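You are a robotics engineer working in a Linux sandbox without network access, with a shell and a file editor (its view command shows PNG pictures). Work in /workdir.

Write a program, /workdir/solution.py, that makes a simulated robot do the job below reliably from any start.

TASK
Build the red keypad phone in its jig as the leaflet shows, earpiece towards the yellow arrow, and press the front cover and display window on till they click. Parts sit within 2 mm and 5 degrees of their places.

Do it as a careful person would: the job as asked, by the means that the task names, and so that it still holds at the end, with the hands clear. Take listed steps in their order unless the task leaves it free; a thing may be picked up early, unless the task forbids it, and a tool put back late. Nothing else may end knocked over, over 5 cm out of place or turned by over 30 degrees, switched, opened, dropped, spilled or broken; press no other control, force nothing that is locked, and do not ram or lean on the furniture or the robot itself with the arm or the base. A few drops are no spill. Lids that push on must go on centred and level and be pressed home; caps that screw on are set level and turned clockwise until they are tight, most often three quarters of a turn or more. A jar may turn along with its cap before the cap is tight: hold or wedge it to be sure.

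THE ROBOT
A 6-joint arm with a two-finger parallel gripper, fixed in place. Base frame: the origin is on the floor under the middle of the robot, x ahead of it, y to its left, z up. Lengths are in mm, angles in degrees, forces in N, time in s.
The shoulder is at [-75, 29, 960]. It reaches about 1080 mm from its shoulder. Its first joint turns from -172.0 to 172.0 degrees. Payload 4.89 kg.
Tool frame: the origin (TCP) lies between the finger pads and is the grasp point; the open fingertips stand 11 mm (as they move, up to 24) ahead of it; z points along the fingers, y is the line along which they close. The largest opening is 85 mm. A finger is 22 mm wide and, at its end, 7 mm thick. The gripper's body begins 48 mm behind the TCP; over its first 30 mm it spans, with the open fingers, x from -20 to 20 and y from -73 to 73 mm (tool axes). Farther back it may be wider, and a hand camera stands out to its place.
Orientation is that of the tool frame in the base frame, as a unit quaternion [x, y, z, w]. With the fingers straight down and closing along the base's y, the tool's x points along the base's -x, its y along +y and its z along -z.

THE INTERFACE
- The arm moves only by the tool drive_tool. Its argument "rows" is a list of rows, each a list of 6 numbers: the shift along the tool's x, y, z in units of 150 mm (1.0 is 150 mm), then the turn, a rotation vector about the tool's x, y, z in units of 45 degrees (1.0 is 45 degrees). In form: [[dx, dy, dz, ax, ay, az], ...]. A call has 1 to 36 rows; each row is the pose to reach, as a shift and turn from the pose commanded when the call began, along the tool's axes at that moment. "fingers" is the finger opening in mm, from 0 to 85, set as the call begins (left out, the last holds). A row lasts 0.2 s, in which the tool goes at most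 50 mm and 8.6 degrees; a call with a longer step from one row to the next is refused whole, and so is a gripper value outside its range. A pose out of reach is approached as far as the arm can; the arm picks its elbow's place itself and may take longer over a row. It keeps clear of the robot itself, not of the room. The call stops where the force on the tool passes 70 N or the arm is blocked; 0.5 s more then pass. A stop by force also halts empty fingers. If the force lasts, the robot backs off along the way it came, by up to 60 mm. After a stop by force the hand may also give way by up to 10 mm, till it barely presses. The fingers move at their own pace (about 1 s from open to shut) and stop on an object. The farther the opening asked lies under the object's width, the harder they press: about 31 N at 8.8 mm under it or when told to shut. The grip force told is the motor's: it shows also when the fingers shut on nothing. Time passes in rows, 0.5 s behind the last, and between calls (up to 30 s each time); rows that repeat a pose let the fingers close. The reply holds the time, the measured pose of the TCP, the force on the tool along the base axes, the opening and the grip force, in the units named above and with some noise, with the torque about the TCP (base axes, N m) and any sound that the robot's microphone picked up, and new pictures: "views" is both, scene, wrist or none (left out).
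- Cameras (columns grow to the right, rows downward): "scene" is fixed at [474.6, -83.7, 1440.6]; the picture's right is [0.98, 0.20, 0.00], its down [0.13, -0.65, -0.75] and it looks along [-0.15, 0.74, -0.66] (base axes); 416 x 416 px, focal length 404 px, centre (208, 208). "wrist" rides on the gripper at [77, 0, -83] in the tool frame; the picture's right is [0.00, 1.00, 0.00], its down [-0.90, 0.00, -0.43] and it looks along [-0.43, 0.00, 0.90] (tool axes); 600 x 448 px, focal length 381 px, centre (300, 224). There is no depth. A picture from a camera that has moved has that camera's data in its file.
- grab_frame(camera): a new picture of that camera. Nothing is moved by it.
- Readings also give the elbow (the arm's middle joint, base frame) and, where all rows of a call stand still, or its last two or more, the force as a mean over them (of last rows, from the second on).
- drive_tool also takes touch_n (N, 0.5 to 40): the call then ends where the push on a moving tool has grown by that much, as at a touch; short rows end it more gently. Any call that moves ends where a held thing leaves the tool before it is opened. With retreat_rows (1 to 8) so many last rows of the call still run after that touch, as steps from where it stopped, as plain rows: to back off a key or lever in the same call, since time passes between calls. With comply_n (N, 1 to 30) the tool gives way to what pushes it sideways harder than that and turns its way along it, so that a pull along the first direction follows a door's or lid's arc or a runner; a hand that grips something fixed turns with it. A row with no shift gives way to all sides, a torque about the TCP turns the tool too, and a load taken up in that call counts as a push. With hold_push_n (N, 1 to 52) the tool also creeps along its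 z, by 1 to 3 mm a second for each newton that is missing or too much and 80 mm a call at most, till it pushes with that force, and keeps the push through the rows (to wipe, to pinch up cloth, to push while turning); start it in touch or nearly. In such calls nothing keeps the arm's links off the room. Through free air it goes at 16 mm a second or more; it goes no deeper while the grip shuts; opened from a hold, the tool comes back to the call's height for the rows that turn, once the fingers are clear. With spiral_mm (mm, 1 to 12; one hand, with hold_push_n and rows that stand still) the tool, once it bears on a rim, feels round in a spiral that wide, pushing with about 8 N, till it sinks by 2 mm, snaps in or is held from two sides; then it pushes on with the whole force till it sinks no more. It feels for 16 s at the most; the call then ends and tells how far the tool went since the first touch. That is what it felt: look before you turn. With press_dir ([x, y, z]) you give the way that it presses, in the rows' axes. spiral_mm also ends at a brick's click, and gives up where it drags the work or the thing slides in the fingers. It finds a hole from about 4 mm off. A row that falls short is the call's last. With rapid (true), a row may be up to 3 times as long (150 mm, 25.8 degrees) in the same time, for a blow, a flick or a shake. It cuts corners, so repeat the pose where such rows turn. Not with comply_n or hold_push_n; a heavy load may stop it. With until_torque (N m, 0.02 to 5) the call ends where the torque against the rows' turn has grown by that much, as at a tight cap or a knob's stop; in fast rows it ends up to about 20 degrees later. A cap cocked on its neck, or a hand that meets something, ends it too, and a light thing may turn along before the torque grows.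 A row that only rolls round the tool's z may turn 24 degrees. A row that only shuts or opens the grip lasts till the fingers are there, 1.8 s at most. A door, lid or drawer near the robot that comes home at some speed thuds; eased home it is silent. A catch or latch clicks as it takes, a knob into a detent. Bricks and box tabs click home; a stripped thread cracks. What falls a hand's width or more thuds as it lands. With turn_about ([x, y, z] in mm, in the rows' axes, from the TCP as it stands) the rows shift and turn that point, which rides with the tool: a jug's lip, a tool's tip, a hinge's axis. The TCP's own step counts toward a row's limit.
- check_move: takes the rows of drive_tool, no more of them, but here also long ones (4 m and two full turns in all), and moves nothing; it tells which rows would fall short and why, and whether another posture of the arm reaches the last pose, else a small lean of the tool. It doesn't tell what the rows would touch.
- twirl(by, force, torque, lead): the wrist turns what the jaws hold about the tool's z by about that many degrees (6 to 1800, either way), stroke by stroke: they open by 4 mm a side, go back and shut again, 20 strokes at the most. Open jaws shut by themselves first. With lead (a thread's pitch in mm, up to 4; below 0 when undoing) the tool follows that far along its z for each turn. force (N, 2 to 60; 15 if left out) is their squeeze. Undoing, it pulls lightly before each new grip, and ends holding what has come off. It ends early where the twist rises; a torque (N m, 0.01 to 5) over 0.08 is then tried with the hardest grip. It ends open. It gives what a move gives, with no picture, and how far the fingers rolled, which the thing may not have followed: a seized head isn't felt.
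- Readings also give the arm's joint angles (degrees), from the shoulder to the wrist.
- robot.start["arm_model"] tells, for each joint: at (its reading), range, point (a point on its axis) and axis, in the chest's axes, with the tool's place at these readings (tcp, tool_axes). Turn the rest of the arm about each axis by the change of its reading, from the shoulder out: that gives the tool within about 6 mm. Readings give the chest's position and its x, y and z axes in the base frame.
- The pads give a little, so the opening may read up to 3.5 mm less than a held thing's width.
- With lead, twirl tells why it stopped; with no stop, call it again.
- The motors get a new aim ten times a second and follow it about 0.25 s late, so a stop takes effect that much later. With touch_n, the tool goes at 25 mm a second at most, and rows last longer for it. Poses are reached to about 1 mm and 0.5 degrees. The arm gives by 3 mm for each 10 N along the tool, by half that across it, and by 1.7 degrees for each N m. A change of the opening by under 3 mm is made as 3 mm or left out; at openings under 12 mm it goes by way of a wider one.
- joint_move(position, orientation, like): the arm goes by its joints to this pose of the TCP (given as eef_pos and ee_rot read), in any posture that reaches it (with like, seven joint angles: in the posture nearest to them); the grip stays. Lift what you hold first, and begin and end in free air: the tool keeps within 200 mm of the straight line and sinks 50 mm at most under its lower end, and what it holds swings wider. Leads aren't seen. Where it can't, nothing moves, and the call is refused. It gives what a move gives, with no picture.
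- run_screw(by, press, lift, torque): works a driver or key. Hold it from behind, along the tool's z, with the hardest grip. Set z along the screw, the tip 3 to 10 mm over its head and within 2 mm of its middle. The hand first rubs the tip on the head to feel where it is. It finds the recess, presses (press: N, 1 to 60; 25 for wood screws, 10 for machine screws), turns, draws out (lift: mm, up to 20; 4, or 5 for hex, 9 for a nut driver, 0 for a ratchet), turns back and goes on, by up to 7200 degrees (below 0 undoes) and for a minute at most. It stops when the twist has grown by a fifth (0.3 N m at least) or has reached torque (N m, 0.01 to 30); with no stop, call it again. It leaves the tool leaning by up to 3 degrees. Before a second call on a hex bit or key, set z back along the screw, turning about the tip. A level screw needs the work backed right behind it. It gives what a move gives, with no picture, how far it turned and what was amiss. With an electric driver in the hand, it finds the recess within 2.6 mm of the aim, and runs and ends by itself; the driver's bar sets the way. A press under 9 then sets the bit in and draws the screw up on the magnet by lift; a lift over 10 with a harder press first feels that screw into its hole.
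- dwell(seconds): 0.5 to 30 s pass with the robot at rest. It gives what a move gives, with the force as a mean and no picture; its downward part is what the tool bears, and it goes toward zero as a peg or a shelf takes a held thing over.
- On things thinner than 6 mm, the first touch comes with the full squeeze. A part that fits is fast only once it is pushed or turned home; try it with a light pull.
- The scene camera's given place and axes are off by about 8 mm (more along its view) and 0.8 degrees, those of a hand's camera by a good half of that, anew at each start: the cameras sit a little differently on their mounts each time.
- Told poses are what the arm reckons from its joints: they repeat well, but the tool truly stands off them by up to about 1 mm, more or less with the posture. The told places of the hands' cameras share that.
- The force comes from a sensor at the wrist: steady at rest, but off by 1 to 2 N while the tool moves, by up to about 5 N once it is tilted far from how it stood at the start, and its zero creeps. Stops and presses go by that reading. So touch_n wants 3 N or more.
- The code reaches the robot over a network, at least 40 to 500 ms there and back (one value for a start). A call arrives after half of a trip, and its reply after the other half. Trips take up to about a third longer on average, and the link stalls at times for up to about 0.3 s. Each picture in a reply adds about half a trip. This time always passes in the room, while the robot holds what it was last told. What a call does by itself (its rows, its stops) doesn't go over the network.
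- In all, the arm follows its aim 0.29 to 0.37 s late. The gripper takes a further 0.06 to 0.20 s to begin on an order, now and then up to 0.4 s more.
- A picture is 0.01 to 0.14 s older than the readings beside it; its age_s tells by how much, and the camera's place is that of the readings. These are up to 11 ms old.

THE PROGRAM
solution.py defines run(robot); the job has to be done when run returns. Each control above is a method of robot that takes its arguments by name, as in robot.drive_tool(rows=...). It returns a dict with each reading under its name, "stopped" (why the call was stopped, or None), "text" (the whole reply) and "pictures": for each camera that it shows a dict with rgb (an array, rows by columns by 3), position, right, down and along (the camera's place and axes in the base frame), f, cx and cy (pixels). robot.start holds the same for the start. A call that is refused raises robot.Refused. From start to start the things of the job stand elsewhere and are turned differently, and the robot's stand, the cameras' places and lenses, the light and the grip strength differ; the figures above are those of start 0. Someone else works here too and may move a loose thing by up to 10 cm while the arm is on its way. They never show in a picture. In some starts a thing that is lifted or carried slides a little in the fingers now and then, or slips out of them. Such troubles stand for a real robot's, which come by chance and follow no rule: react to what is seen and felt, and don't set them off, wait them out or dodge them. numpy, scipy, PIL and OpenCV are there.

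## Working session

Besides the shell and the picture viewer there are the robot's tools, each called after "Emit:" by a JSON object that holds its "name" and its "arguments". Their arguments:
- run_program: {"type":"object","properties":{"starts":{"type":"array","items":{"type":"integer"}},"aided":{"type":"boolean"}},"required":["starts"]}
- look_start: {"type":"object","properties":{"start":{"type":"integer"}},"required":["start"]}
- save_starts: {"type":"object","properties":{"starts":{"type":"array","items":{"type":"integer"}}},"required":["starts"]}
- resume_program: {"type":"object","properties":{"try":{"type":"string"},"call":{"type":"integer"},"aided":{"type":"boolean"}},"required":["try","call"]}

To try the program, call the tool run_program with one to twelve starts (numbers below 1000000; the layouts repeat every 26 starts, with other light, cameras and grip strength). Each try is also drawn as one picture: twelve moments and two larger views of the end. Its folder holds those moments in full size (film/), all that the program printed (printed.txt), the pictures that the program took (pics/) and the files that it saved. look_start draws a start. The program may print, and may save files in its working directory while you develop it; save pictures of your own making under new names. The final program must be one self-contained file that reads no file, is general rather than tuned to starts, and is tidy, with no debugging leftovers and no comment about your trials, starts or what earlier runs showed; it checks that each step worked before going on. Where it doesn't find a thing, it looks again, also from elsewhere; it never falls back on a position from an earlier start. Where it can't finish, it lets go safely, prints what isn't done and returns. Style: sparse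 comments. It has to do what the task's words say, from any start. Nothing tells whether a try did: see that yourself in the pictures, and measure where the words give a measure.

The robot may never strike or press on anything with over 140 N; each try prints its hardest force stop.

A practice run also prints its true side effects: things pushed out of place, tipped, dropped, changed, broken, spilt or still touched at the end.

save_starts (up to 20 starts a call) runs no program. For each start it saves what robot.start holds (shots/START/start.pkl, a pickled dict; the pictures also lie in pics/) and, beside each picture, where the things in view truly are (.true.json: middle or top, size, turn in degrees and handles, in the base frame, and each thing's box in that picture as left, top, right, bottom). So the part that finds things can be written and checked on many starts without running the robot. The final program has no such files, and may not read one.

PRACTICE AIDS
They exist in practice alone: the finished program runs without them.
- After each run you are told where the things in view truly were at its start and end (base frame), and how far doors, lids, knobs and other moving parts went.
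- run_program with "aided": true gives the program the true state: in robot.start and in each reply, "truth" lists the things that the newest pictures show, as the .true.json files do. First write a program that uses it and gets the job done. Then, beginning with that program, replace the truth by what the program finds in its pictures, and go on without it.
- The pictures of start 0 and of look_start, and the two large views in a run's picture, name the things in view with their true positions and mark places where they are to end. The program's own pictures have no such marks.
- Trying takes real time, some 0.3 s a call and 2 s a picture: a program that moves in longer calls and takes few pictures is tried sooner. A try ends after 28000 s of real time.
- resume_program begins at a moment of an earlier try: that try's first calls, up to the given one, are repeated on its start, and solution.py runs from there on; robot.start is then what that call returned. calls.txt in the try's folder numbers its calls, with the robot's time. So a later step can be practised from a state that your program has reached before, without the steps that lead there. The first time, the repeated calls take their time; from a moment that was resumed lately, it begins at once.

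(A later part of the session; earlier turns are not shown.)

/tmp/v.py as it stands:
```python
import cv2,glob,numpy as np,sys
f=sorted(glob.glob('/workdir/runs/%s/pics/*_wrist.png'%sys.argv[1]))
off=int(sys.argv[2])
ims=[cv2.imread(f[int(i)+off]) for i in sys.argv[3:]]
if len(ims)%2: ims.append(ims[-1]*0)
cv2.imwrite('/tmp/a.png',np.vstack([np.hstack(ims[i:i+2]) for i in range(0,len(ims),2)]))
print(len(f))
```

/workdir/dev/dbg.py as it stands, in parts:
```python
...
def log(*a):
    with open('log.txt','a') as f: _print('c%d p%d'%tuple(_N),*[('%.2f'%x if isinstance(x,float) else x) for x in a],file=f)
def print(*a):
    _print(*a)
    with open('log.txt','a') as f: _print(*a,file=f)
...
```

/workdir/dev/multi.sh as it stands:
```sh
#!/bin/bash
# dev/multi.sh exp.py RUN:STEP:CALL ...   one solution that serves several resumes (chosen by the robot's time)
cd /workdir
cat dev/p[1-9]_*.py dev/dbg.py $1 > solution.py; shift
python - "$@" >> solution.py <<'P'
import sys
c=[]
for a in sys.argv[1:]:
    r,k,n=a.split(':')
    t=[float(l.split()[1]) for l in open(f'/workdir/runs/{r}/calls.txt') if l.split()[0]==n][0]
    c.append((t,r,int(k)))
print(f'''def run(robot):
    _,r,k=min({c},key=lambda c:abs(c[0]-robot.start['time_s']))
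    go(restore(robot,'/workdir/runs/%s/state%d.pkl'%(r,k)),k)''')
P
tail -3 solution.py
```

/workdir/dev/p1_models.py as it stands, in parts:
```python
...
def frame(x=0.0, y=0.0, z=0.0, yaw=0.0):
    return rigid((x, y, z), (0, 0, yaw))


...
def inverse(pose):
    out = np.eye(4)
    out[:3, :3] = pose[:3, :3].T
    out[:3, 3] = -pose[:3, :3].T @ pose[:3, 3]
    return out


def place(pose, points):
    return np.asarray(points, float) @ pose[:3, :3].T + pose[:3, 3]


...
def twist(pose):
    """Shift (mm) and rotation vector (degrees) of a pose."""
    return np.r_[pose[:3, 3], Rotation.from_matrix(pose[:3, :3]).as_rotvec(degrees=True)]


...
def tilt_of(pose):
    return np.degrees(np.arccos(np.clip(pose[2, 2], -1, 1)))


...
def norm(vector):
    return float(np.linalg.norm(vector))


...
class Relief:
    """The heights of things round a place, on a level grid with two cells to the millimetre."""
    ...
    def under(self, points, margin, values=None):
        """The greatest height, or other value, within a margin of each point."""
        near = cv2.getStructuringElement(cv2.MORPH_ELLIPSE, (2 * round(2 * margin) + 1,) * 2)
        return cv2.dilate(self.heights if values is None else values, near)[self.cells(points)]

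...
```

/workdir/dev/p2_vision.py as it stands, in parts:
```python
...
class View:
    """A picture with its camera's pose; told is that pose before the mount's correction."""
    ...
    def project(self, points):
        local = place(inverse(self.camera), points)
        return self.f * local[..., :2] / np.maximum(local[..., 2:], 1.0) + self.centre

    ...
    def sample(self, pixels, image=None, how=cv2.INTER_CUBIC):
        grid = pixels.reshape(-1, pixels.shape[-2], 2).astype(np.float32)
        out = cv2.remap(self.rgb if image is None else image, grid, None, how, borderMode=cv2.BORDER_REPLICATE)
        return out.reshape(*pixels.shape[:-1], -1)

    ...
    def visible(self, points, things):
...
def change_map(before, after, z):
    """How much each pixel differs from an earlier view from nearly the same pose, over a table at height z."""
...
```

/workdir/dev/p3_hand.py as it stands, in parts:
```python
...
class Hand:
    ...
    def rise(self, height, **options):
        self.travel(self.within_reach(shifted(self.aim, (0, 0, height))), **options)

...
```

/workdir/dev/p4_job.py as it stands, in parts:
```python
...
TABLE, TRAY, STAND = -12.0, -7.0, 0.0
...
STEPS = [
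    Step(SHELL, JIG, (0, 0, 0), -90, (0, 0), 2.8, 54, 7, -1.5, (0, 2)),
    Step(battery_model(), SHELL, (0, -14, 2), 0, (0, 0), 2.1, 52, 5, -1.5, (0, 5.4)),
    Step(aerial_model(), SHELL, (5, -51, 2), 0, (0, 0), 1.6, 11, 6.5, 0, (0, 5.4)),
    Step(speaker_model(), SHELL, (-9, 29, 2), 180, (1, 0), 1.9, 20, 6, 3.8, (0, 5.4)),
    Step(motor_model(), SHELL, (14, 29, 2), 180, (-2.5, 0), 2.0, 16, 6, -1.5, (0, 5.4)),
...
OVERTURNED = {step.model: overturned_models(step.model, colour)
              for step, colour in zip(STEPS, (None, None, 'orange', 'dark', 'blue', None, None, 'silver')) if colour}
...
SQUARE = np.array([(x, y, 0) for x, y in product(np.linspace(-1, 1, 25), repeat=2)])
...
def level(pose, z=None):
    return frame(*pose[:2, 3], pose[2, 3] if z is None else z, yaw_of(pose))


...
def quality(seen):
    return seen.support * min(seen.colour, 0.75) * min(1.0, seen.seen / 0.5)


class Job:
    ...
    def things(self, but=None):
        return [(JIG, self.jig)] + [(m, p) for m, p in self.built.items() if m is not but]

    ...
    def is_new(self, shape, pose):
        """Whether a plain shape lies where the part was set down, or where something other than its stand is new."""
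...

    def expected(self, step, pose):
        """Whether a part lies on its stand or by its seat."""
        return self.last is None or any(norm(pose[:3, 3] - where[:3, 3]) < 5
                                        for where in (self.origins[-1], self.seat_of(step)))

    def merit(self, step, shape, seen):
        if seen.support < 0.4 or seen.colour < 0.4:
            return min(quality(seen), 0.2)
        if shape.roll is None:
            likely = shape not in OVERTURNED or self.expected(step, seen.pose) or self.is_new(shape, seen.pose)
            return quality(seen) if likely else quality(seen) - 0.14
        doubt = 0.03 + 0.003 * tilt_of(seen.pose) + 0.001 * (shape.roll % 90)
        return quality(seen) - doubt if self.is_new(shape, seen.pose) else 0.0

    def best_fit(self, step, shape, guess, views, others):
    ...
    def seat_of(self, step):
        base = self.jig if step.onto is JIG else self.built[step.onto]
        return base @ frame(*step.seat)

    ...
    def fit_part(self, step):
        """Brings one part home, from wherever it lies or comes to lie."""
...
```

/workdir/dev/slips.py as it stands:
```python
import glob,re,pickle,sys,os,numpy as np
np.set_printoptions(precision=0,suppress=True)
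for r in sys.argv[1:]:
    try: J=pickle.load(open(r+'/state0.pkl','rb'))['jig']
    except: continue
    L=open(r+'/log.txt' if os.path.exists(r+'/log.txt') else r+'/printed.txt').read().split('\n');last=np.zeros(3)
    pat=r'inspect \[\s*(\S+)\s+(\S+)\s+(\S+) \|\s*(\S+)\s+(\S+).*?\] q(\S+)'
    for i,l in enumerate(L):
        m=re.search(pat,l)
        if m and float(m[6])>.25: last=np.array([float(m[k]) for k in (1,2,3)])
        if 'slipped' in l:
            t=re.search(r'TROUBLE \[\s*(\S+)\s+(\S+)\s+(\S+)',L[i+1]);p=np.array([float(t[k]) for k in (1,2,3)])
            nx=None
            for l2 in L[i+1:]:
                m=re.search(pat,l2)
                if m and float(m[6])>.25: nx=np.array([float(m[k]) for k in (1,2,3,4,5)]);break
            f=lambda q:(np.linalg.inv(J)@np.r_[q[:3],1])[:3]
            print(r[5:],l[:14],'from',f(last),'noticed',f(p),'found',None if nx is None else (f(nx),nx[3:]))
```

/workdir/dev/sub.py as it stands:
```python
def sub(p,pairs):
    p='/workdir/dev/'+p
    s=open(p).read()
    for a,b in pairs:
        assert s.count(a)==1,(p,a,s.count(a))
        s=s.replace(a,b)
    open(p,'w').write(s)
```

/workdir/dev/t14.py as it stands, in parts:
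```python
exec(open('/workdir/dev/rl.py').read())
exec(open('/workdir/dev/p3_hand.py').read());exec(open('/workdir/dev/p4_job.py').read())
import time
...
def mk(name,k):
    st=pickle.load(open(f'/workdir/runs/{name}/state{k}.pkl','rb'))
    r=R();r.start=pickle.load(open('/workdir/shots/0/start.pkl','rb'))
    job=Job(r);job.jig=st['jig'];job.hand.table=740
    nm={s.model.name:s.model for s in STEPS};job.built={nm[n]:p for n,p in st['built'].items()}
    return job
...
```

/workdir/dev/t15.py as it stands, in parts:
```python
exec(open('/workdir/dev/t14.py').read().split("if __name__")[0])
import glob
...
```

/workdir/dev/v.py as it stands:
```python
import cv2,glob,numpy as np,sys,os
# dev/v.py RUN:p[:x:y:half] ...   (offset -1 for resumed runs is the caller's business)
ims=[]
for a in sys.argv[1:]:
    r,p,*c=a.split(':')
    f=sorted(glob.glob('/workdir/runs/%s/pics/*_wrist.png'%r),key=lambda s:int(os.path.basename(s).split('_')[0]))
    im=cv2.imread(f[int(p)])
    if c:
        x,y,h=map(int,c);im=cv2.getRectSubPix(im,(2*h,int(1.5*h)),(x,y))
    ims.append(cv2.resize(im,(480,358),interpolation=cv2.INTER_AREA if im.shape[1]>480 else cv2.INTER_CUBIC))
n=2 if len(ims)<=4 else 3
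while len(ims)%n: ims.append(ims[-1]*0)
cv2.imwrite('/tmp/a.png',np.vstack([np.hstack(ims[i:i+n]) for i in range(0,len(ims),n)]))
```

```bash
cd /workdir; for r in 035_start34 036_start37; do echo "#### $r"; grep -v '  base\|hits\|held\|spot\|before\|TROUBLE' runs/$r/log.txt | cut -c1-140 | tail -n +37 | tail -32; done; python dev/slips.py runs/0[12]*_start* runs/033* 2>&1 | tail -40
```

```text
#### 035_start34
c137 p52   drag [-15.     0.    -0.01] [ 525.54  743.78  791.93 |  0.00 -20.00   14.95]
c146 p54   inspect [ 525.84  745.04  767.75 | -6.96  1.81  133.95] q0.39 [-15.    -1.05  15.81] None [0.39]
c146 p54   grasp [  0.    -2.55 -25.59] yaw -90.00 16 -5 True 11 3.00 4.13
c150 p55   at False high 0.22
c151 p55   missed 13.70 0.00
earpiece: the fingers missed it
c157 p57   inspect [ 525.98  744.54  764.57 |  0.07  0.52  134.41] q0.46 [-14.54  -1.31  12.62] 90 [0.31 0.36 0.46 0.37 0.42]
c157 p57   grasp [ -7.15   0.   -28.09] yaw 0.00 4.00 24 False 11 5.00 3.31
earpiece: it is no longer where it was seen
c167 p61   inspect [ 545.26  725.83  763.66 | -0.15  0.20  135.00] q0.48 [12.32 -0.87 11.72] 90 [0.34 0.38 0.48 0.38 0.39]
c167 p61   grasp [  4.02  -0.   -28.49] yaw -0.00 4.00 -16 False 11 4.80 3.36
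earpiece: it is no longer where it was seen
c183 p68   inspect [ 529.81  790.28  751.68 |  1.22  0.10  134.00] q0.45 [-44.2   33.73  -0.26] 0 [0.15 0.45 0.34 0.41 0.38]
c183 p68   grasp [ -8.16   0.   -26.64] yaw -0.00 7.80 -12 False 11 2.80 2.70
earpiece: it is no longer where it was seen
c193 p72   inspect [ 529.37  790.09  752.15 | -2.24 -0.99  -46.15] q0.45 [-44.37  33.28   0.21] 0 [0.17 0.45 0.44 0.38 0.38]
c193 p72   grasp [ -0.22   0.   -26.98] yaw -0.00 7.80 -16 False 11 2.40 1.63
c200 p74   at False high -0.10
c202 p75   gripped 8.00 21.60 [-0.27 -0.    0.03  0.    0.13 -0.03] s0.55 c0.00 v0.45
c211 p77   inspect [ 438.45  636.92  739.31 |  0.08  0.07   34.49] q0.45 [  -0.21 -139.27  -12.71] 0 [0.22 0.45 0.34 0.34 0.3 ]
c211 p77   grasp [ -0.    12.4  -24.14] yaw 90.00 15.80 52 True 11 1.40 -2.16
c216 p78   at False high 0.07
c218 p79   gripped 16.00 17.40 [ 0.13 -0.    0.51 -0.02 -0.09  0.02] s0.68 c0.60 v0.55
c228 p81   inspect [ 433.01  642.59  739.85 |  0.69  1.73   35.48] q0.45 [  -8.07 -139.11  -12.18] None [0.45]
c228 p81   grasp [  0.    -2.55 -25.59] yaw -90.00 16 -5 True 11 3.00 4.68
c232 p82   at False high -0.49
c234 p83   gripped 16.00 17.70 [-0.48 -0.06 -0.18  0.01  0.08 -0.05] s0.59 c0.09 v0.91
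c242 p86   down [0.8, -0.3, -0.6]
c249 p89   inspect [ 575.18  771.55  761.66 |  0.47 -0.24  -45.51] q0.60 [ 1.11 52.59  9.74] None [0.6]
c249 p89   CHECK [-0.1  -0.17  0.18  0.66 -0.23 -0.47]
c251 p89   FEEL -0.32
done
#### 036_start37
c84 p22   inspect [ 409.19  698.12  747.97 |  0.59 -17.07  -47.41] q0.45 [-64.13 -16.88  -4.59] None [0.45]
c84 p22   grasp [  1.13  23.22 -23.49] yaw -90.00 48 2 True 3 2.00 1.46
c88 p23   at True high 2.47
circuit board: something is in the way of the fingers
c94 p25   inspect [ 409.13  698.13  747.98 |  0.61 -17.06  -47.41] q0.46 [-64.18 -16.92  -4.58] None [0.46]
c94 p25   grasp [  1.05  -0.78 -23.23] yaw -90.00 48 2 True 3 2.20 1.28
c94 p25   drag [10.61 10.61 -0.  ] [ 403.36  703.93  775.98 |  0.00 -0.00  134.87]
c97 p25   dragged [13.74  1.07  3.42] [-6.1, 1.2, 6.8]
c102 p27   inspect [ 419.65  700.42  749.57 |  0.00 -17.37  -45.13] q0.46 [-58.37  -7.84  -3.  ] None [0.46]
c102 p27   grasp [  1.24  -0.   -23.62] yaw -90.00 48 0 True 3 1.60 -1.36
c107 p28   at False high -0.19
c108 p28   missed 45.50 1.80
circuit board: the fingers missed it
c114 p30   inspect [ 419.84  699.53  749.97 |  0.48 -18.06  -46.42] q0.46 [-57.61  -8.34  -2.59] None [0.46]
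c114 p30   grasp [  1.09 -41.68 -22.98] yaw -90.00 48.00 0 False 3 2.20 1.04
c114 p30   drag [ 10.61 -10.61   0.01] [ 418.96  700.40  777.95 |  0.00 -0.00  -45.13]
c117 p30   dragged [ -0.36 -14.3    4.75] [-0.4, 2.3, 4.0]
c122 p32   inspect [ 416.84  694.24  750.38 |  2.21 -17.88  -51.91] q0.48 [-55.98 -14.19  -2.19] None [0.48]
c122 p32   grasp [  0.84  23.16 -22.44] yaw -90.00 48 2 True 3 3.00 3.51
c127 p33   at False high -0.69
c130 p34   gripped 46.70 18.50 [-0.56 -1.47  0.61 -0.48  0.12 -0.18] s0.67 c0.58 v0.72
c138 p37   down [0.7, 0.3, 2.6]
c145 p40   inspect [ 466.76  663.44  760.65 | -0.02  0.10  -45.09] q0.43 [ 1.07 -0.54  8.08] None [0.43]
c145 p40   CHECK [ 0.5  -0.21  0.19 -0.01  0.17  0.06]
c147 p40   FEEL -0.34
done
033_start27 back shell: it from [-109.  -38.   -7.] noticed [-15.  -8.  44.] found (array([-22.,   1.,   4.]), array([-0.,  8.]))
033_start27 battery: it sl from [   0. -137.  -12.] noticed [  2. -75.  45.] found (array([  -3., -113.,  -12.]), array([1., 0.]))
033_start27 aerial block:  from [  -0. -140.  -12.] noticed [ -0. -51.  46.] found (array([ -8., -53.,   8.]), array([-40., -13.]))
033_start27 loudspeaker: i from [261. -68.   0.] noticed [-3. 16. 47.] found (array([-1., 24.,  5.]), array([-0., -0.]))
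033_start27 shaker motor:  from [ 249. -117.   -0.] noticed [77. -6. 47.] found (array([ 81., -13., -12.]), array([-0., -3.]))
033_start27 earpiece: it s from [  -2. -140.  -13.] noticed [-4. 33. 50.] found (array([ 1., 32., 14.]), array([5., 0.]))
033_start27 front cover: i from [121. -31.  -7.] noticed [25. -5. 48.] found (array([25., -5.,  9.]), array([-4., 19.]))
033_start31 aerial block:  from [-297.  -54.   -0.] noticed [-42. -53.  47.] found (array([-69., -43., -12.]), array([ 2., -0.]))
033_start31 loudspeaker: i from [296. -26.   0.] noticed [-9. 29. 46.] found (array([-2., 30.,  5.]), array([-5., -7.]))
033_start31 shaker motor:  from [308. -75.  -0.] noticed [36. 23. 49.] found (array([33., 21., -0.]), array([ 1., -0.]))
033_start31 display: it sl from [239. -81.  -0.] noticed [13. 17. 47.] found (array([12., 17., 12.]), array([-0., -0.]))
033_start31 earpiece: it s from [-297.  -89.   -1.] noticed [-76.  24.  47.] found (array([-68.,  17., -13.]), array([ 5., -0.]))
033_start34 aerial block:  from [-294.  -89.    0.] noticed [-13. -46.  46.] found (array([-10., -48.,   3.]), array([-30., -11.]))
033_start34 loudspeaker: i from [310. -21.  -1.] noticed [31. 18. 46.] found (array([19., 24.,  7.]), array([-9., -9.]))
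033_start34 shaker motor:  from [307. -71.   0.] noticed [23. 22. 47.] found (array([20., 25.,  5.]), array([0., 8.]))
033_start34 circuit board: from [-219.  -58.   -0.] noticed [-8.  1. 44.] found (array([-6.,  0., 12.]), array([-0.,  8.]))
033_start34 earpiece: it s from [-296. -124.   -1.] noticed [-27.  36.  50.] found (array([-19.,  67.,   3.]), array([1., 4.]))
033_start37 back shell: it from [-112. -123.   -8.] noticed [-17. -14.  45.] found (array([-15., -14.,   5.]), array([-0., -0.]))
033_start37 aerial block:  from [-288.  -49.   -0.] noticed [ 12. -45.  47.] found (array([  3., -51.,   3.]), array([-0.,  6.]))
033_start37 loudspeaker: i from [ 273. -150.    0.] noticed [ 68. -22.  48.] found (array([ 74., -34., -12.]), array([-1., -1.]))
033_start37 shaker motor:  from [ 266. -199.   -0.] noticed [25. 12. 48.] found (array([32.,  5., -0.]), array([ 1., -1.]))
033_start37 circuit board: from [-214.  -16.   -0.] noticed [-28.  -1.  44.] found (array([-69.,  -0.,  -6.]), array([ -0., -16.]))
033_start40 back shell: it from [-255. -248.  -12.] noticed [-10. -10.  45.] found (array([ -8., -11.,   5.]), array([-0.,  0.]))
033_start40 battery: it sl from [   0. -140.  -11.] noticed [  4. -41.  44.] found (array([ -1., -39.,   9.]), array([-7., 10.]))
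033_start40 aerial block:  from [-269.  -39.   -1.] noticed [-18. -55.  46.] found (array([-48., -51.,  -0.]), array([1., 0.]))
033_start40 loudspeaker: i from [296. -21.   0.] noticed [39. 17. 47.] found (array([40., 19., -0.]), array([-1.,  1.]))
033_start40 shaker motor:  from [312. -69.   0.] noticed [ 9. 26. 47.] found (array([19., 27.,  5.]), array([ 0., -2.]))
033_start40 circuit board: from [-197.   -1.   -1.] noticed [-14.  -3.  43.] found (array([-15.,  -1.,  13.]), array([-0., 12.]))
033_start40 circuit board: from [-15.  -1.  13.] noticed [-12. -54.  42.] found (array([-47., -24.,   4.]), array([11.,  1.]))
033_start40 display: it sl from [244. -80.  -0.] noticed [ 3. 19. 47.] found (array([ 1., 21., 12.]), array([-3., -4.]))
033_start40 earpiece: it s from [-268.  -73.   -1.] noticed [-83.  19.  50.] found (array([-67.,  21., -13.]), array([ 4., -1.]))
033_start40 key mat: it sl from [219.  -1.   0.] noticed [ 47. -13.  49.] found (array([ 55., -18.,  -2.]), array([-4., 16.]))
033_start48 back shell: it from [   3. -163.  -12.] noticed [  4. -91.  44.] found (array([  2., -90.,   1.]), array([12., -0.]))
033_start48 battery: it sl from [  -0. -140.  -12.] noticed [ -2. -63.  44.] found (array([ -1., -92.,  -3.]), array([22.,  0.]))
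033_start48 aerial block:  from [-285.  -83.   -1.] noticed [-70. -54.  47.] found (array([-70., -54., -12.]), array([0., 1.]))
033_start48 loudspeaker: i from [304. -38.   0.] noticed [64. 15. 48.] found (array([ 76.,  33., -12.]), array([1., 1.]))
033_start48 shaker motor:  from [305. -88.   0.] noticed [191. -41.  48.] found (array([246., -62.,   5.]), array([-0., -0.]))
033_start48 circuit board: from [-217.  -40.   -0.] noticed [-92. -17.  44.] found (array([-93., -15.,  -8.]), array([-0.,  2.]))
033_start48 earpiece: it s from [-280. -118.   -1.] noticed [-46.  32.  48.] found (array([-45.,  23.,  -0.]), array([-1.,  2.]))
033_start48 front cover: i from [   0. -140.  -12.] noticed [ -2. -75.  48.] found (array([ -1., -78.,   3.]), array([14.,  0.]))
```

```bash
cd /workdir; python - <<'E'
exec(open('dev/sub.py').read())
sub('p4_job.py',[
('''    def expected(self, step, pose):
        """Whether a part lies on its stand or by its seat."""
        return self.last is None or any(norm(pose[:3, 3] - where[:3, 3]) < 5
                                        for where in (self.origins[-1], self.seat_of(step)))

    def merit(self, step, shape, seen):
        if seen.support < 0.4 or seen.colour < 0.4:
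            return min(quality(seen), 0.2)
        if shape.roll is None:
            likely = shape not in OVERTURNED or self.expected(step, seen.pose) or self.is_new(shape, seen.pose)
            return quality(seen) if likely else quality(seen) - 0.14
        doubt = 0.03 + 0.003 * tilt_of(seen.pose) + 0.001 * (shape.roll % 90)
        return quality(seen) - doubt if self.is_new(shape, seen.pose) else 0.0
''','''    def buried(self, shape, pose):
        """Whether a pose would put much of a part inside the jig or the phone."""
        points = place(pose @ frame(z=shape.size[2] / 2 - 0.5), SQUARE * (shape.size / 2 - 1))
        return (Relief(self.things(), pose[:3, 3], shape.size.max(), -np.inf).under(points, 0) > points[:, 2]).mean() > 0.3

    def merit(self, step, shape, seen):
        """How far to trust a fit; a small part is easily mistaken away from its stand and its seat."""
        pose = seen.pose
        if seen.support < 0.4 or seen.colour < 0.4:
            return min(quality(seen), 0.2)
        usual = self.last is None or any(norm(pose[:3, 3] - where[:3, 3]) < 5
                                         for where in (self.origins[-1], self.seat_of(step)))
        if step.model not in OVERTURNED or usual and shape is step.model:
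            return quality(seen)
        if not usual and self.buried(shape, pose):
            return 0.0
        if shape is step.model:
            return quality(seen) if self.is_new(shape, pose) else quality(seen) - 0.14
        doubt = 0.03 + 0.003 * tilt_of(pose) + 0.001 * (shape.roll % 90)
        return quality(seen) - doubt if self.is_new(shape, pose) else 0.0
'''),
('''        return (Relief(self.things(), pose[:3, 3], shape.size.max(), -np.inf).under(points, 0) > points[:, 2]).mean() > 0.3
''','''        relief = Relief(self.things(), pose[:3, 3], shape.size.max(), self.hand.table)
        return (relief.under(points, 0) > points[:, 2]).mean() > 0.3
'''),
])
E
cat > dev/x6.py <<'E'
def go(job,k):
    import glob,json,re
    d='/workdir/runs/'+RUN
    p=[int(l.split()[1][1:]) for l in open(d+'/log.txt') if '== '+STEPS[k].model.name in l][0]
    fs_=sorted(glob.glob(d+'/pics/*_wrist.png'),key=lambda s:int(s.split('/')[-1].split('_')[0]))
    old=[]
    for f in fs_[p+1:p+4]:
        j=json.load(open(f[:-4]+'.json'));j['rgb']=cv2.imread(f)[...,::-1];old.append(View(j,job.hand.mount,85))
    l=[l for l in open(d+'/log.txt').read().split('== '+STEPS[k].model.name+'\n')[1].split('\n') if 'inspect' in l][0]
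    job.origins=[frame(*map(float,l.split('[')[1].split('|')[0].split()))]
    real=job.guesses; job.hand.holding=False; job.hand.aim=job.hand.pose; job.hand.rise(30)
    where=level(job.hand.pose,job.jig[2,3])
    def first(model,afresh):
        job.guesses=real; job.last=where
        if model in OVERTURNED: job.before=old
        return real(model,afresh)
    job.guesses=first
    for step in STEPS[k:k+N]:
        try: job.fit_part(step)
        except Trouble as t: print('FAILED',t); return
    print('done')
N=1
E
sed -i "s/^    _,r,k=min/    global RUN\n    _,r,k=min/; s/^    go(restore(robot/    RUN=r;go(restore(robot/" dev/multi.sh; dev/multi.sh dev/x6.py 033_start34:7:467; ls runs/033_start34/pics | sed -n '1,5p'; grep -h traces runs/033_start*/log.txt | cut -c1-200 | head -20; python dev/v.py 033_start34:147 033_start34:148 033_start34:149 033_start34:150
```

```text
    global RUN
    _,r,k=min([(950.6, '033_start34', 7)],key=lambda c:abs(c[0]-robot.start['time_s']))
    RUN=r;go(restore(robot,'/workdir/runs/%s/state%d.pkl'%(r,k)),k)
000_scene.json
000_scene.png
000_wrist.json
000_wrist.png
003_wrist.json
c179 p64   traces [(7.4, [274.0, -149.0, 0.0]), (6.5, [71.0, -50.0, 0.0]), (6.1, [86.0, -43.0, 0.0]), (1.4, [-193.0, -29.0, 0.0]), (1.1, [-25.0, -59.0, 0.0]), (1.1, [20.0, -30.0, 0.0])]
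c43 p20   traces []
```

View /tmp/a.png

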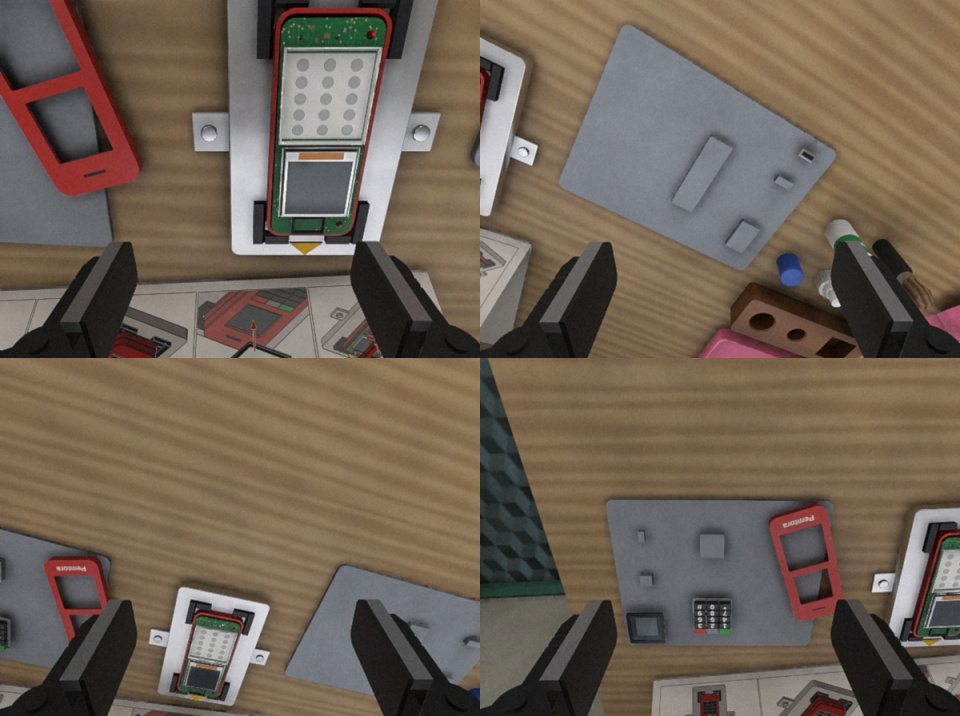

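Emit:
{"name": "resume_program", "arguments": {"try": "033_start34", "call": 467}}

```text
start 34: the program ran to its end; ended at 1782 s after 354 calls; force stops 0; side effects: none; picture: runs/037_start34/film.png
truly, at the start (base frame, mm): red back shell middle [370.0, 704.0, 750.0], turned 137.0 degrees; small white battery middle [322.0, 931.0, 755.0], turned -48.0 degrees; round loudspeaker middle [741.0, 501.0, 755.0], turned -48.0 degrees; orange aerial block middle [266.0, 880.0, 755.0], turned -48.0 degrees; blue shaker motor middle [704.0, 468.0, 755.0], turned -48.0 degrees; long green circuit board middle [341.0, 850.0, 754.0], turned -48.0 degrees; small display middle [666.0, 526.0, 754.0], turned -48.0 degrees; rubber key mat middle [728.0, 581.0, 756.0], turned -48.0 degrees; red front cover middle [619.0, 614.0, 749.0], turned -30.0 degrees; display window middle [789.0, 537.0, 754.0], turned -48.0 degrees
truly, at the end (base frame, mm): red back shell middle [537.0, 735.0, 758.0], turned -45.0 degrees; long green circuit board middle [538.0, 735.0, 762.0], turned -45.0 degrees; small display middle [555.0, 751.0, 764.0], turned -45.0 degrees; silver earpiece middle [519.0, 801.0, 742.0], turned 131.0 degrees; rubber key mat middle [728.0, 581.0, 756.0], turned -48.0 degrees; red front cover middle [619.0, 614.0, 749.0], turned -30.0 degrees; display window middle [789.0, 537.0, 754.0], turned -48.0 degrees; left phone parts board middle [347.0, 843.0, 746.0], turned -48.0 degrees; keypad phone leaflet middle [767.0, 809.0, 873.0], turned -42.0 degrees; right phone parts board middle [695.0, 561.0, 746.0], turned -48.0 degrees; blue pump cap middle [283.0, 987.0, 753.0], turned -45.0 degrees; green swab tube middle [221.0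, 960.0, 777.0], turned -45.0 degrees; white spray pump middle [243.0, 1027.0, 758.0], turned -45.0 degrees; short dust brush middle [178.0, 996.0, 782.0], turned -45.0 degrees
earpiece: the fingers missed it
earpiece: it is no longer where it was seen
earpiece: something is in the way of the fingers
earpiece: the fingers missed it
earpiece: it is no longer where it was seen
earpiece: the fingers missed it
earpiece: it is no longer where it was seen
earpiece: the fingers missed it
earpiece: the fingers missed it
earpiece: the fingers missed it
earpiece: the fingers missed it
earpiece: the fingers missed it
earpiece: it is no longer where it was seen
earpiece: the fingers missed it
earpiece: it is no longer where it was seen
earpiece: the fingers missed it
earpiece: the fingers missed it
earpiece: the fingers missed it
FAILED the earpiece could not be fitted
```

```bash
cd /workdir; for r in 037_start34; do echo "#### $r"; grep -v '  base\|hits\|held\|spot\|TROUBLE' runs/$r/log.txt | cut -c1-170 | head -36; done
```

```text
#### 037_start34
c0 p0   resync [-12.49  27.24   1.97  -1.16  -2.29   4.32]
c1 p0 == earpiece
c11 p5   inspect [ 562.94  794.54  763.11 |  5.22  1.14  133.56] q0.20 [-23.81  60.17  11.2 ] None [0.2]
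c17 p8   inspect [ 562.89  794.86  763.94 | 42.15 -3.18  137.75] q0.20 [-24.07  60.37  12.03] None [0.2]
c21 p10   inspect [ 593.70  767.74  761.56 | -2.54 -9.50  141.98] q0.20 [16.89 63.01  9.65] None [0.2]
c27 p13   traces [(4.7, [-297.0, -124.0, -0.0]), (4.1, [-44.0, 30.0, 0.0]), (3.9, [-42.0, 31.0, 0.0]), (2.7, [27.0, -59.0, -0.0]), (1.7, [239.0, 36.0, 0.0]), (1.2, [34.0,
c31 p15   inspect [ 232.28  847.95  743.02 |  0.19  0.00  132.97] q0.33 [-295.22 -136.07   -9.11] 0 [0.2  0.33 0.23 0.2  0.2 ]
c31 p15   grasp [  0.     0.   -24.83] yaw -90.00 15.80 0 False 11 3.60 3.77
c35 p17   before [ 1.4  -0.72  0.    0.02  0.   -0.16] s0.43 c0.81 v0.91
c41 p17   at False high 0.75
c42 p17   missed 11.50 3.60
earpiece: the fingers missed it
c48 p19   inspect [ 231.15  851.20  739.40 |  0.11  0.01  131.53] q0.29 [-298.32 -134.57  -12.73] 0 [0.2  0.29 0.2  0.25 0.2 ]
c48 p19   grasp [  0.     0.   -24.89] yaw 0.00 7.80 0 False 11 3.60 3.53
c52 p21   before [-3.18 -0.62  0.   -0.   -0.   -0.03] s0.34 c0.09 v0.95
earpiece: it is no longer where it was seen
c58 p23   inspect [ 232.65  850.16  743.05 | -24.12  0.05  133.03] q0.31 [-296.53 -134.25   -9.08] 0 [0.2  0.31 0.2  0.25 0.2 ]
c58 p23   grasp [  0.    -6.27 -24.93] yaw 90.00 15.80 0 False 11 3.40 3.18
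c63 p25   before [ 0.33  1.1  -0.   -0.02 -0.   -0.69] s0.37 c0.81 v0.91
c69 p25   at False high 2.19
earpiece: something is in the way of the fingers
c82 p30   inspect [ 529.64  790.15  751.89 |  1.50  0.44  135.17] q0.45 [-44.23  33.52  -0.05] 0 [0.2  0.45 0.16 0.39 0.23]
c82 p30   grasp [ -0.22   0.   -26.98] yaw -0.00 7.80 -16 False 11 2.40 1.91
c82 p30   drag [-15.     0.    -0.01] [ 524.74  785.30  780.07 |  0.00 -0.00 -135.05]
c85 p30   dragged [-10.94  11.4   -0.77] [0.3, -1.0, -1.3]
c90 p32   inspect [ 532.39  788.35  749.98 | -1.46 -0.71  -49.12] q0.20 [-41.01  34.19  -1.96] 0 [0.2 0.2 0.2 0.2 0.2]
c96 p35   inspect [ 588.11  778.76  751.02 | -1.71 11.70  127.11] q0.41 [ 5.15 66.85 -0.89] 0 [0.2  0.41 0.2  0.2  0.2 ]
c96 p35   grasp [  3.12   3.98 -41.65] yaw -90.00 15.80 -12 False 11 0.00 -12.11
c100 p37   before [-1.26 -0.05  0.    0.    0.01 -1.29] s0.73 c0.91 v0.41
c102 p37   at False high 0.18
c103 p37   missed 13.20 0.00
earpiece: the fingers missed it
c109 p39   inspect [ 587.35  780.30  750.37 | -0.03  0.02  135.09] q0.46 [ 3.52 67.4  -1.54] 0 [0.2  0.46 0.18 0.3  0.2 ]
c109 p39   grasp [  0.    17.75 -40.17] yaw -90.00 15.80 -36 False 11 0.00 -12.54
c113 p41   before [0. 0. 0. 0. 0. 0.] s0.00 c0.00 v0.00
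earpiece: it is no longer where it was seen
```

```bash
cd /workdir; grep -v '  base\|hits\|held\|spot\|TROUBLE\|before\| at \|^earp' runs/037_start34/log.txt | cut -c1-190 | tail -n +17 | head -50;  python dev/v.py 037_start34:13 037_start34:14 037_start34:28 037_start34:30 037_start34:31 037_start34:34
```

```text
c85 p30   dragged [-10.94  11.4   -0.77] [0.3, -1.0, -1.3]
c90 p32   inspect [ 532.39  788.35  749.98 | -1.46 -0.71  -49.12] q0.20 [-41.01  34.19  -1.96] 0 [0.2 0.2 0.2 0.2 0.2]
c96 p35   inspect [ 588.11  778.76  751.02 | -1.71 11.70  127.11] q0.41 [ 5.15 66.85 -0.89] 0 [0.2  0.41 0.2  0.2  0.2 ]
c96 p35   grasp [  3.12   3.98 -41.65] yaw -90.00 15.80 -12 False 11 0.00 -12.11
c103 p37   missed 13.20 0.00
c109 p39   inspect [ 587.35  780.30  750.37 | -0.03  0.02  135.09] q0.46 [ 3.52 67.4  -1.54] 0 [0.2  0.46 0.18 0.3  0.2 ]
c109 p39   grasp [  0.    17.75 -40.17] yaw -90.00 15.80 -36 False 11 0.00 -12.54
c119 p43   inspect [ 587.43  780.32  750.14 |  0.06 -0.14  -45.21] q0.48 [ 3.56 67.47 -1.77] 0 [0.19 0.48 0.29 0.2  0.29]
c119 p43   grasp [  0.   -12.69 -27.58] yaw -90.00 15.80 -12 False 11 0.00 -12.61
c126 p45   missed 12.80 0.90
c138 p50   inspect [ 528.38  743.25  762.63 |  0.56 -0.33  135.04] q0.47 [-11.94  -0.52  10.68] 90 [0.36 0.2  0.47 0.2  0.25]
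c138 p50   grasp [ -0.01   0.28 -27.32] yaw -90.00 15.80 -4 False 11 4.80 3.95
c148 p54   inspect [ 527.82  744.30  761.88 | -0.34  0.46  -45.00] q0.49 [-13.07  -0.17   9.93] 90 [0.35 0.22 0.49 0.3  0.24]
c148 p54   grasp [  2.45   0.02 -30.13] yaw -0.00 4.00 -12 False 11 3.00 3.50
c156 p56   missed 0.00 23.30
c162 p58   inspect [ 526.53  745.67  765.79 | -6.56 -0.05  135.12] q0.39 [-14.96  -0.12  13.84] None [0.39]
c162 p58   grasp [  0.    -2.1  -25.53] yaw -90.00 16 -4 True 11 3.00 3.98
c167 p59   missed 13.20 0.00
c173 p61   inspect [ 526.45  746.08  765.51 |  6.84  2.28  -44.13] q0.39 [-15.3    0.12  13.56] None [0.39]
c173 p61   grasp [  0.    -2.1  -25.53] yaw -90.00 16 -4 True 11 3.00 3.40
c178 p62   missed 13.20 0.10
c190 p67   inspect [ 738.47  597.73  744.49 | 11.65 -0.73  133.99] q0.20 [239.49  45.35  -7.34] 0 [0.18 0.2  0.07 0.2  0.13]
c194 p69   inspect [ 528.52  741.59  765.30 | -17.57 15.22  127.96] q0.37 [-10.65  -1.59  13.35] 90 [0.31 0.23 0.37 0.27 0.36]
c194 p69   grasp [  4.62  -0.41 -26.98] yaw 0.00 4.00 0 False 11 5.00 3.74
c201 p71   missed 0.00 23.70
c207 p73   inspect [ 526.31  743.34  765.23 | -0.39 -0.02  135.84] q0.40 [-13.46  -1.92  13.28] 90 [0.23 0.31 0.4  0.28 0.3 ]
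c207 p73   grasp [ 11.11   0.   -27.54] yaw 180.00 4.00 36 False 6 4.40 2.83
c207 p73   drag [15.   -0.    0.01] [ 526.27  743.30  797.21 |  0.00 -0.00  -45.05]
c214 p75   inspect [ 526.29  743.61  764.98 |  0.17  0.03  -43.95] q0.39 [-13.66  -1.74  13.03] 90 [0.35 0.37 0.39 0.32 0.28]
c214 p75   grasp [ 12.23   0.   -27.1 ] yaw 180.00 4.00 40 False 6 4.60 2.86
c221 p77   missed 0.00 22.50
c227 p79   inspect [ 526.20  743.60  764.99 |  0.11  0.12  -44.25] q0.38 [-13.72  -1.81  13.04] 90 [0.25 0.32 0.38 0.29 0.32]
c227 p79   grasp [-10.84   0.   -28.04] yaw 0.00 4.00 28 False 11 4.00 2.79
c237 p83   inspect [ 526.15  743.20  765.85 |  1.12 -0.13  -44.48] q0.39 [-13.47  -2.13  13.9 ] 90 [0.21 0.34 0.39 0.29 0.37]
c237 p83   grasp [ 13.24   0.   -27.54] yaw -0.00 4.00 -36 False 11 4.00 2.26
c237 p83   drag [ 0.   15.    0.01] [ 526.03  743.10  797.83 |  0.00 -0.00  -45.05]
c244 p85   inspect [ 526.25  744.32  763.87 | -0.12  0.17  135.73] q0.40 [-14.2   -1.26  11.92] 90 [0.34 0.24 0.4  0.32 0.34]
c244 p85   grasp [-11.4    0.   -28.09] yaw 0.00 4.00 24 False 11 3.20 2.27
c251 p87   missed 0.00 23.20
c257 p89   inspect [ 526.39  744.52  763.49 |  0.31 -0.30  -44.56] q0.39 [-14.24  -1.03  11.54] 90 [0.35 0.27 0.39 0.3  0.34]
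c257 p89   grasp [  0.     6.86 -27.55] yaw -90.00 15.80 -36 False 11 4.20 2.09
c267 p93   inspect [ 527.75  744.90  760.88 | -0.17 -0.33  -44.84] q0.40 [-13.54   0.2    8.93] 90 [0.34 0.2  0.4  0.29 0.35]
c267 p93   grasp [ -5.57   0.01 -30.32] yaw 0.00 4.00 20 False 6 3.00 0.98
c267 p93   drag [ -0.   -15.    -0.01] [ 527.73  744.95  792.86 |  0.00 -0.00  -45.05]
c274 p95   inspect [ 524.71  743.56  767.26 | 36.01 -6.48  138.59] q0.39 [-14.74  -2.9   15.31] None [0.39]
c274 p95   grasp [  0.     8.42 -26.64] yaw -90.00 16.00 -36 False 11 1.40 -5.21
c274 p95   drag [ 0.   15.    0.01] [ 526.55  745.09  794.64 |  0.00 -0.00  -45.05]
c281 p97   inspect [ 526.22  744.07  764.98 | -16.86 -14.95  143.07] q0.39 [-14.04  -1.47  13.03] 90 [0.37 0.31 0.39 0.27 0.38]
c281 p97   grasp [  1.03  -0.75 -28.8 ] yaw -0.00 4.00 -4 False 11 3.60 3.34
c290 p99   missed 0.00 23.00
```

View /tmp/a.png

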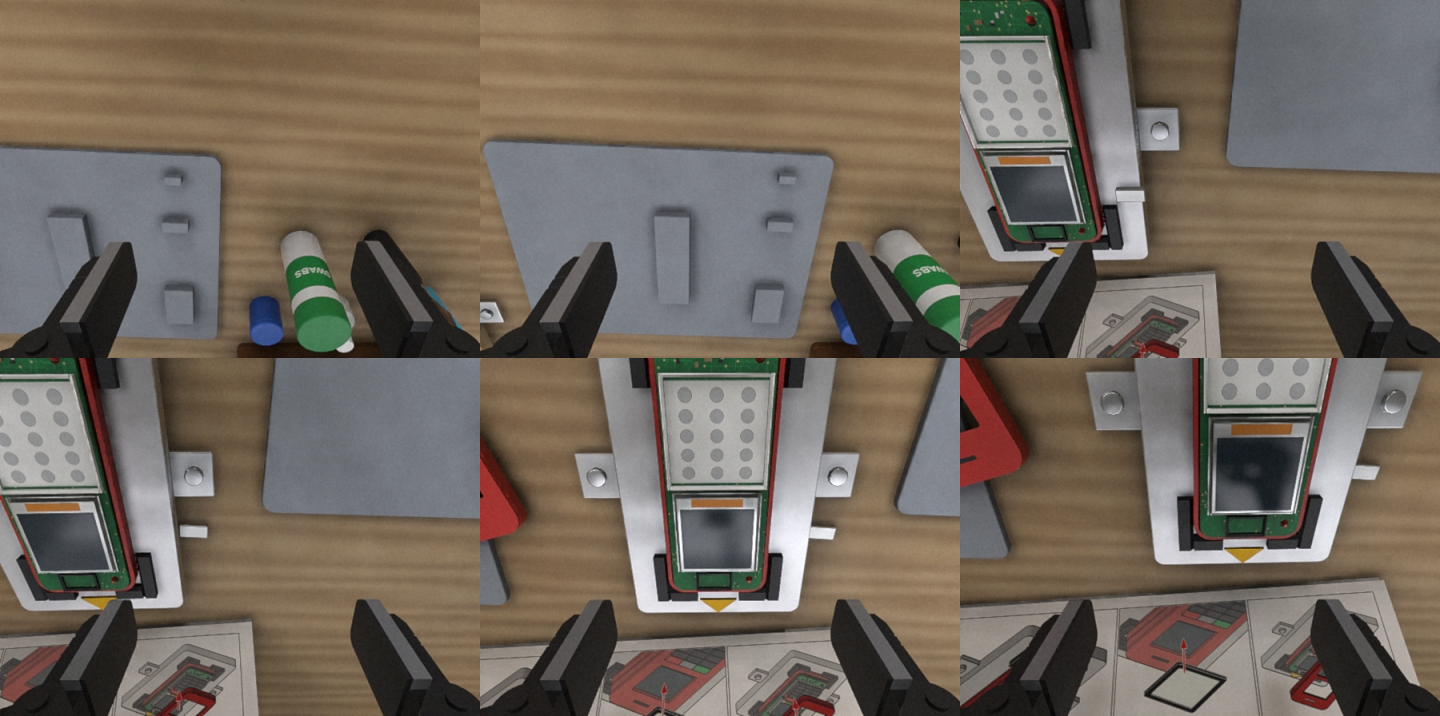

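```bash
cd /workdir; grep -n "traces" runs/037_start34/log.txt | cut -c1-260; grep -n "inspect" runs/037_start34/log.txt | awk '{print $2}' | tr '\n' ' '; cat > dev/t16.py <<'E'
__name__='x'
exec(open('/workdir/dev/t14.py').read())
def views(run,idx,mount):
    f=sorted(glob.glob('/workdir/runs/%s/pics/*_wrist.png'%run),key=lambda s:int(s.split('/')[-1].split('_')[0]))
    out=[]
    for i in idx:
        j=json.load(open(f[i][:-4]+'.json'));j['rgb']=cv2.imread(f[i])[...,::-1];out.append(View(j,mount,85))
    return out
st=pickle.load(open('/workdir/runs/033_start34/state7.pkl','rb'))
job=mk('033_start34',7);mount=st['mount']
old=views('033_start34',(148,149,150),mount)
rows=[]
sh=OVERTURNED[STEPS[7].model]
for idx in ((10,11,12),(45,46,47),(62,63,64)):
    new=views('037_start34',idx,mount)
    ch=[change_map(a,b,job.jig[2,3]+TRAY) for a,b in zip(old,new)]
    print(idx,[twist(inverse(a.camera)@b.camera) for a,b in zip(old,new)])
    for nm,s,p in (('true1',sh[0],(-44.2,33.5,0)),('true2',sh[0],(-59,33.5,-12)),('ped',sh[0],(-295,-136,-9)),('br',sh[0],(3.5,67.4,-1.5)),('fr',sh[1],(-13,0,10))):
        pts=place(job.jig@frame(*p),s.spots)
        print('  ',nm,[(round(float(v.sample(v.project(pts)[None],c).mean()),1),round(float(v.visible(pts,job.things()).mean()),1)) for v,c in zip(new,ch)])
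    rows.append(np.hstack([cv2.resize(np.clip(v.rgb[...,::-1]*.5+c[...,None]*(0,0,60),0,255).astype(np.uint8),(520,388)) for v,c in zip(new,ch)]))
cv2.imwrite('/tmp/a.png',np.vstack(rows))
E
python dev/t16.py
```

```text
10:c27 p13   traces [(4.7, [-297.0, -124.0, -0.0]), (4.1, [-44.0, 30.0, 0.0]), (3.9, [-42.0, 31.0, 0.0]), (2.7, [27.0, -59.0, -0.0]), (1.7, [239.0, 36.0, 0.0]), (1.2, [34.0, 75.0, 0.0])]
p5 p8 p10 p15 p19 p23 p30 p32 p35 p39 p43 p50 p54 p58 p61 p67 p69 p73 p75 p79 p83 p85 p89 p93 p95 p97 p101 p103 p107 p109 p111 p113 p115 (10, 11, 12) [array([-0.7,  0.1, -0. ,  0. ,  0.1, -0.1]), array([-0.3, -0.4,  0.2, -0.1,  0.1,  0.3]), array([ 0.5, -0.9,  0.2, -0.3,  0.1,  0.3])]
   true1 [(0.9, 1.0), (2.0, 1.0), (0.1, 0.0)]
   true2 [(0.3, 1.0), (0.4, 1.0), (0.2, 0.0)]
   ped [(1.2, 1.0), (0.1, 0.0), (0.2, 0.0)]
   br [(1.5, 0.0), (0.4, 0.0), (0.6, 0.2)]
   fr [(0.6, 0.0), (0.8, 1.0), (3.1, 0.0)]
(45, 46, 47) [array([ 0.4, -0.4, -0.3,  0.1,  0. ,  0.1]), array([-0.4, -0.1,  0.4, -0.2, -0. , -0.1]), array([ 0.4,  0.2,  0.2, -0.2, -0.2,  0. ])]
   true1 [(0.4, 1.0), (0.3, 1.0), (0.2, 0.0)]
   true2 [(7.5, 1.0), (4.4, 1.0), (0.1, 0.0)]
   ped [(1.2, 1.0), (0.1, 0.0), (0.1, 0.0)]
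   br [(0.1, 0.0), (0.5, 0.0), (0.4, 0.2)]
   fr [(0.2, 0.0), (0.7, 1.0), (0.3, 0.0)]
(62, 63, 64) [array([-0.7, -0.1, -0. , -0. ,  0.2,  0.1]), array([-0.3, -0.8,  0.5, -0.3,  0.2,  0.1]), array([-0.4, -0.5, -0.6, -0.1,  0.1,  0.3])]
   true1 [(0.1, 1.0), (0.5, 1.0), (0.1, 0.0)]
   true2 [(8.0, 1.0), (4.7, 1.0), (0.3, 0.0)]
   ped [(1.4, 1.0), (0.1, 0.0), (0.2, 0.0)]
   br [(0.5, 0.0), (0.6, 0.0), (0.5, 0.2)]
   fr [(0.2, 0.0), (0.6, 1.0), (0.9, 0.0)]
```

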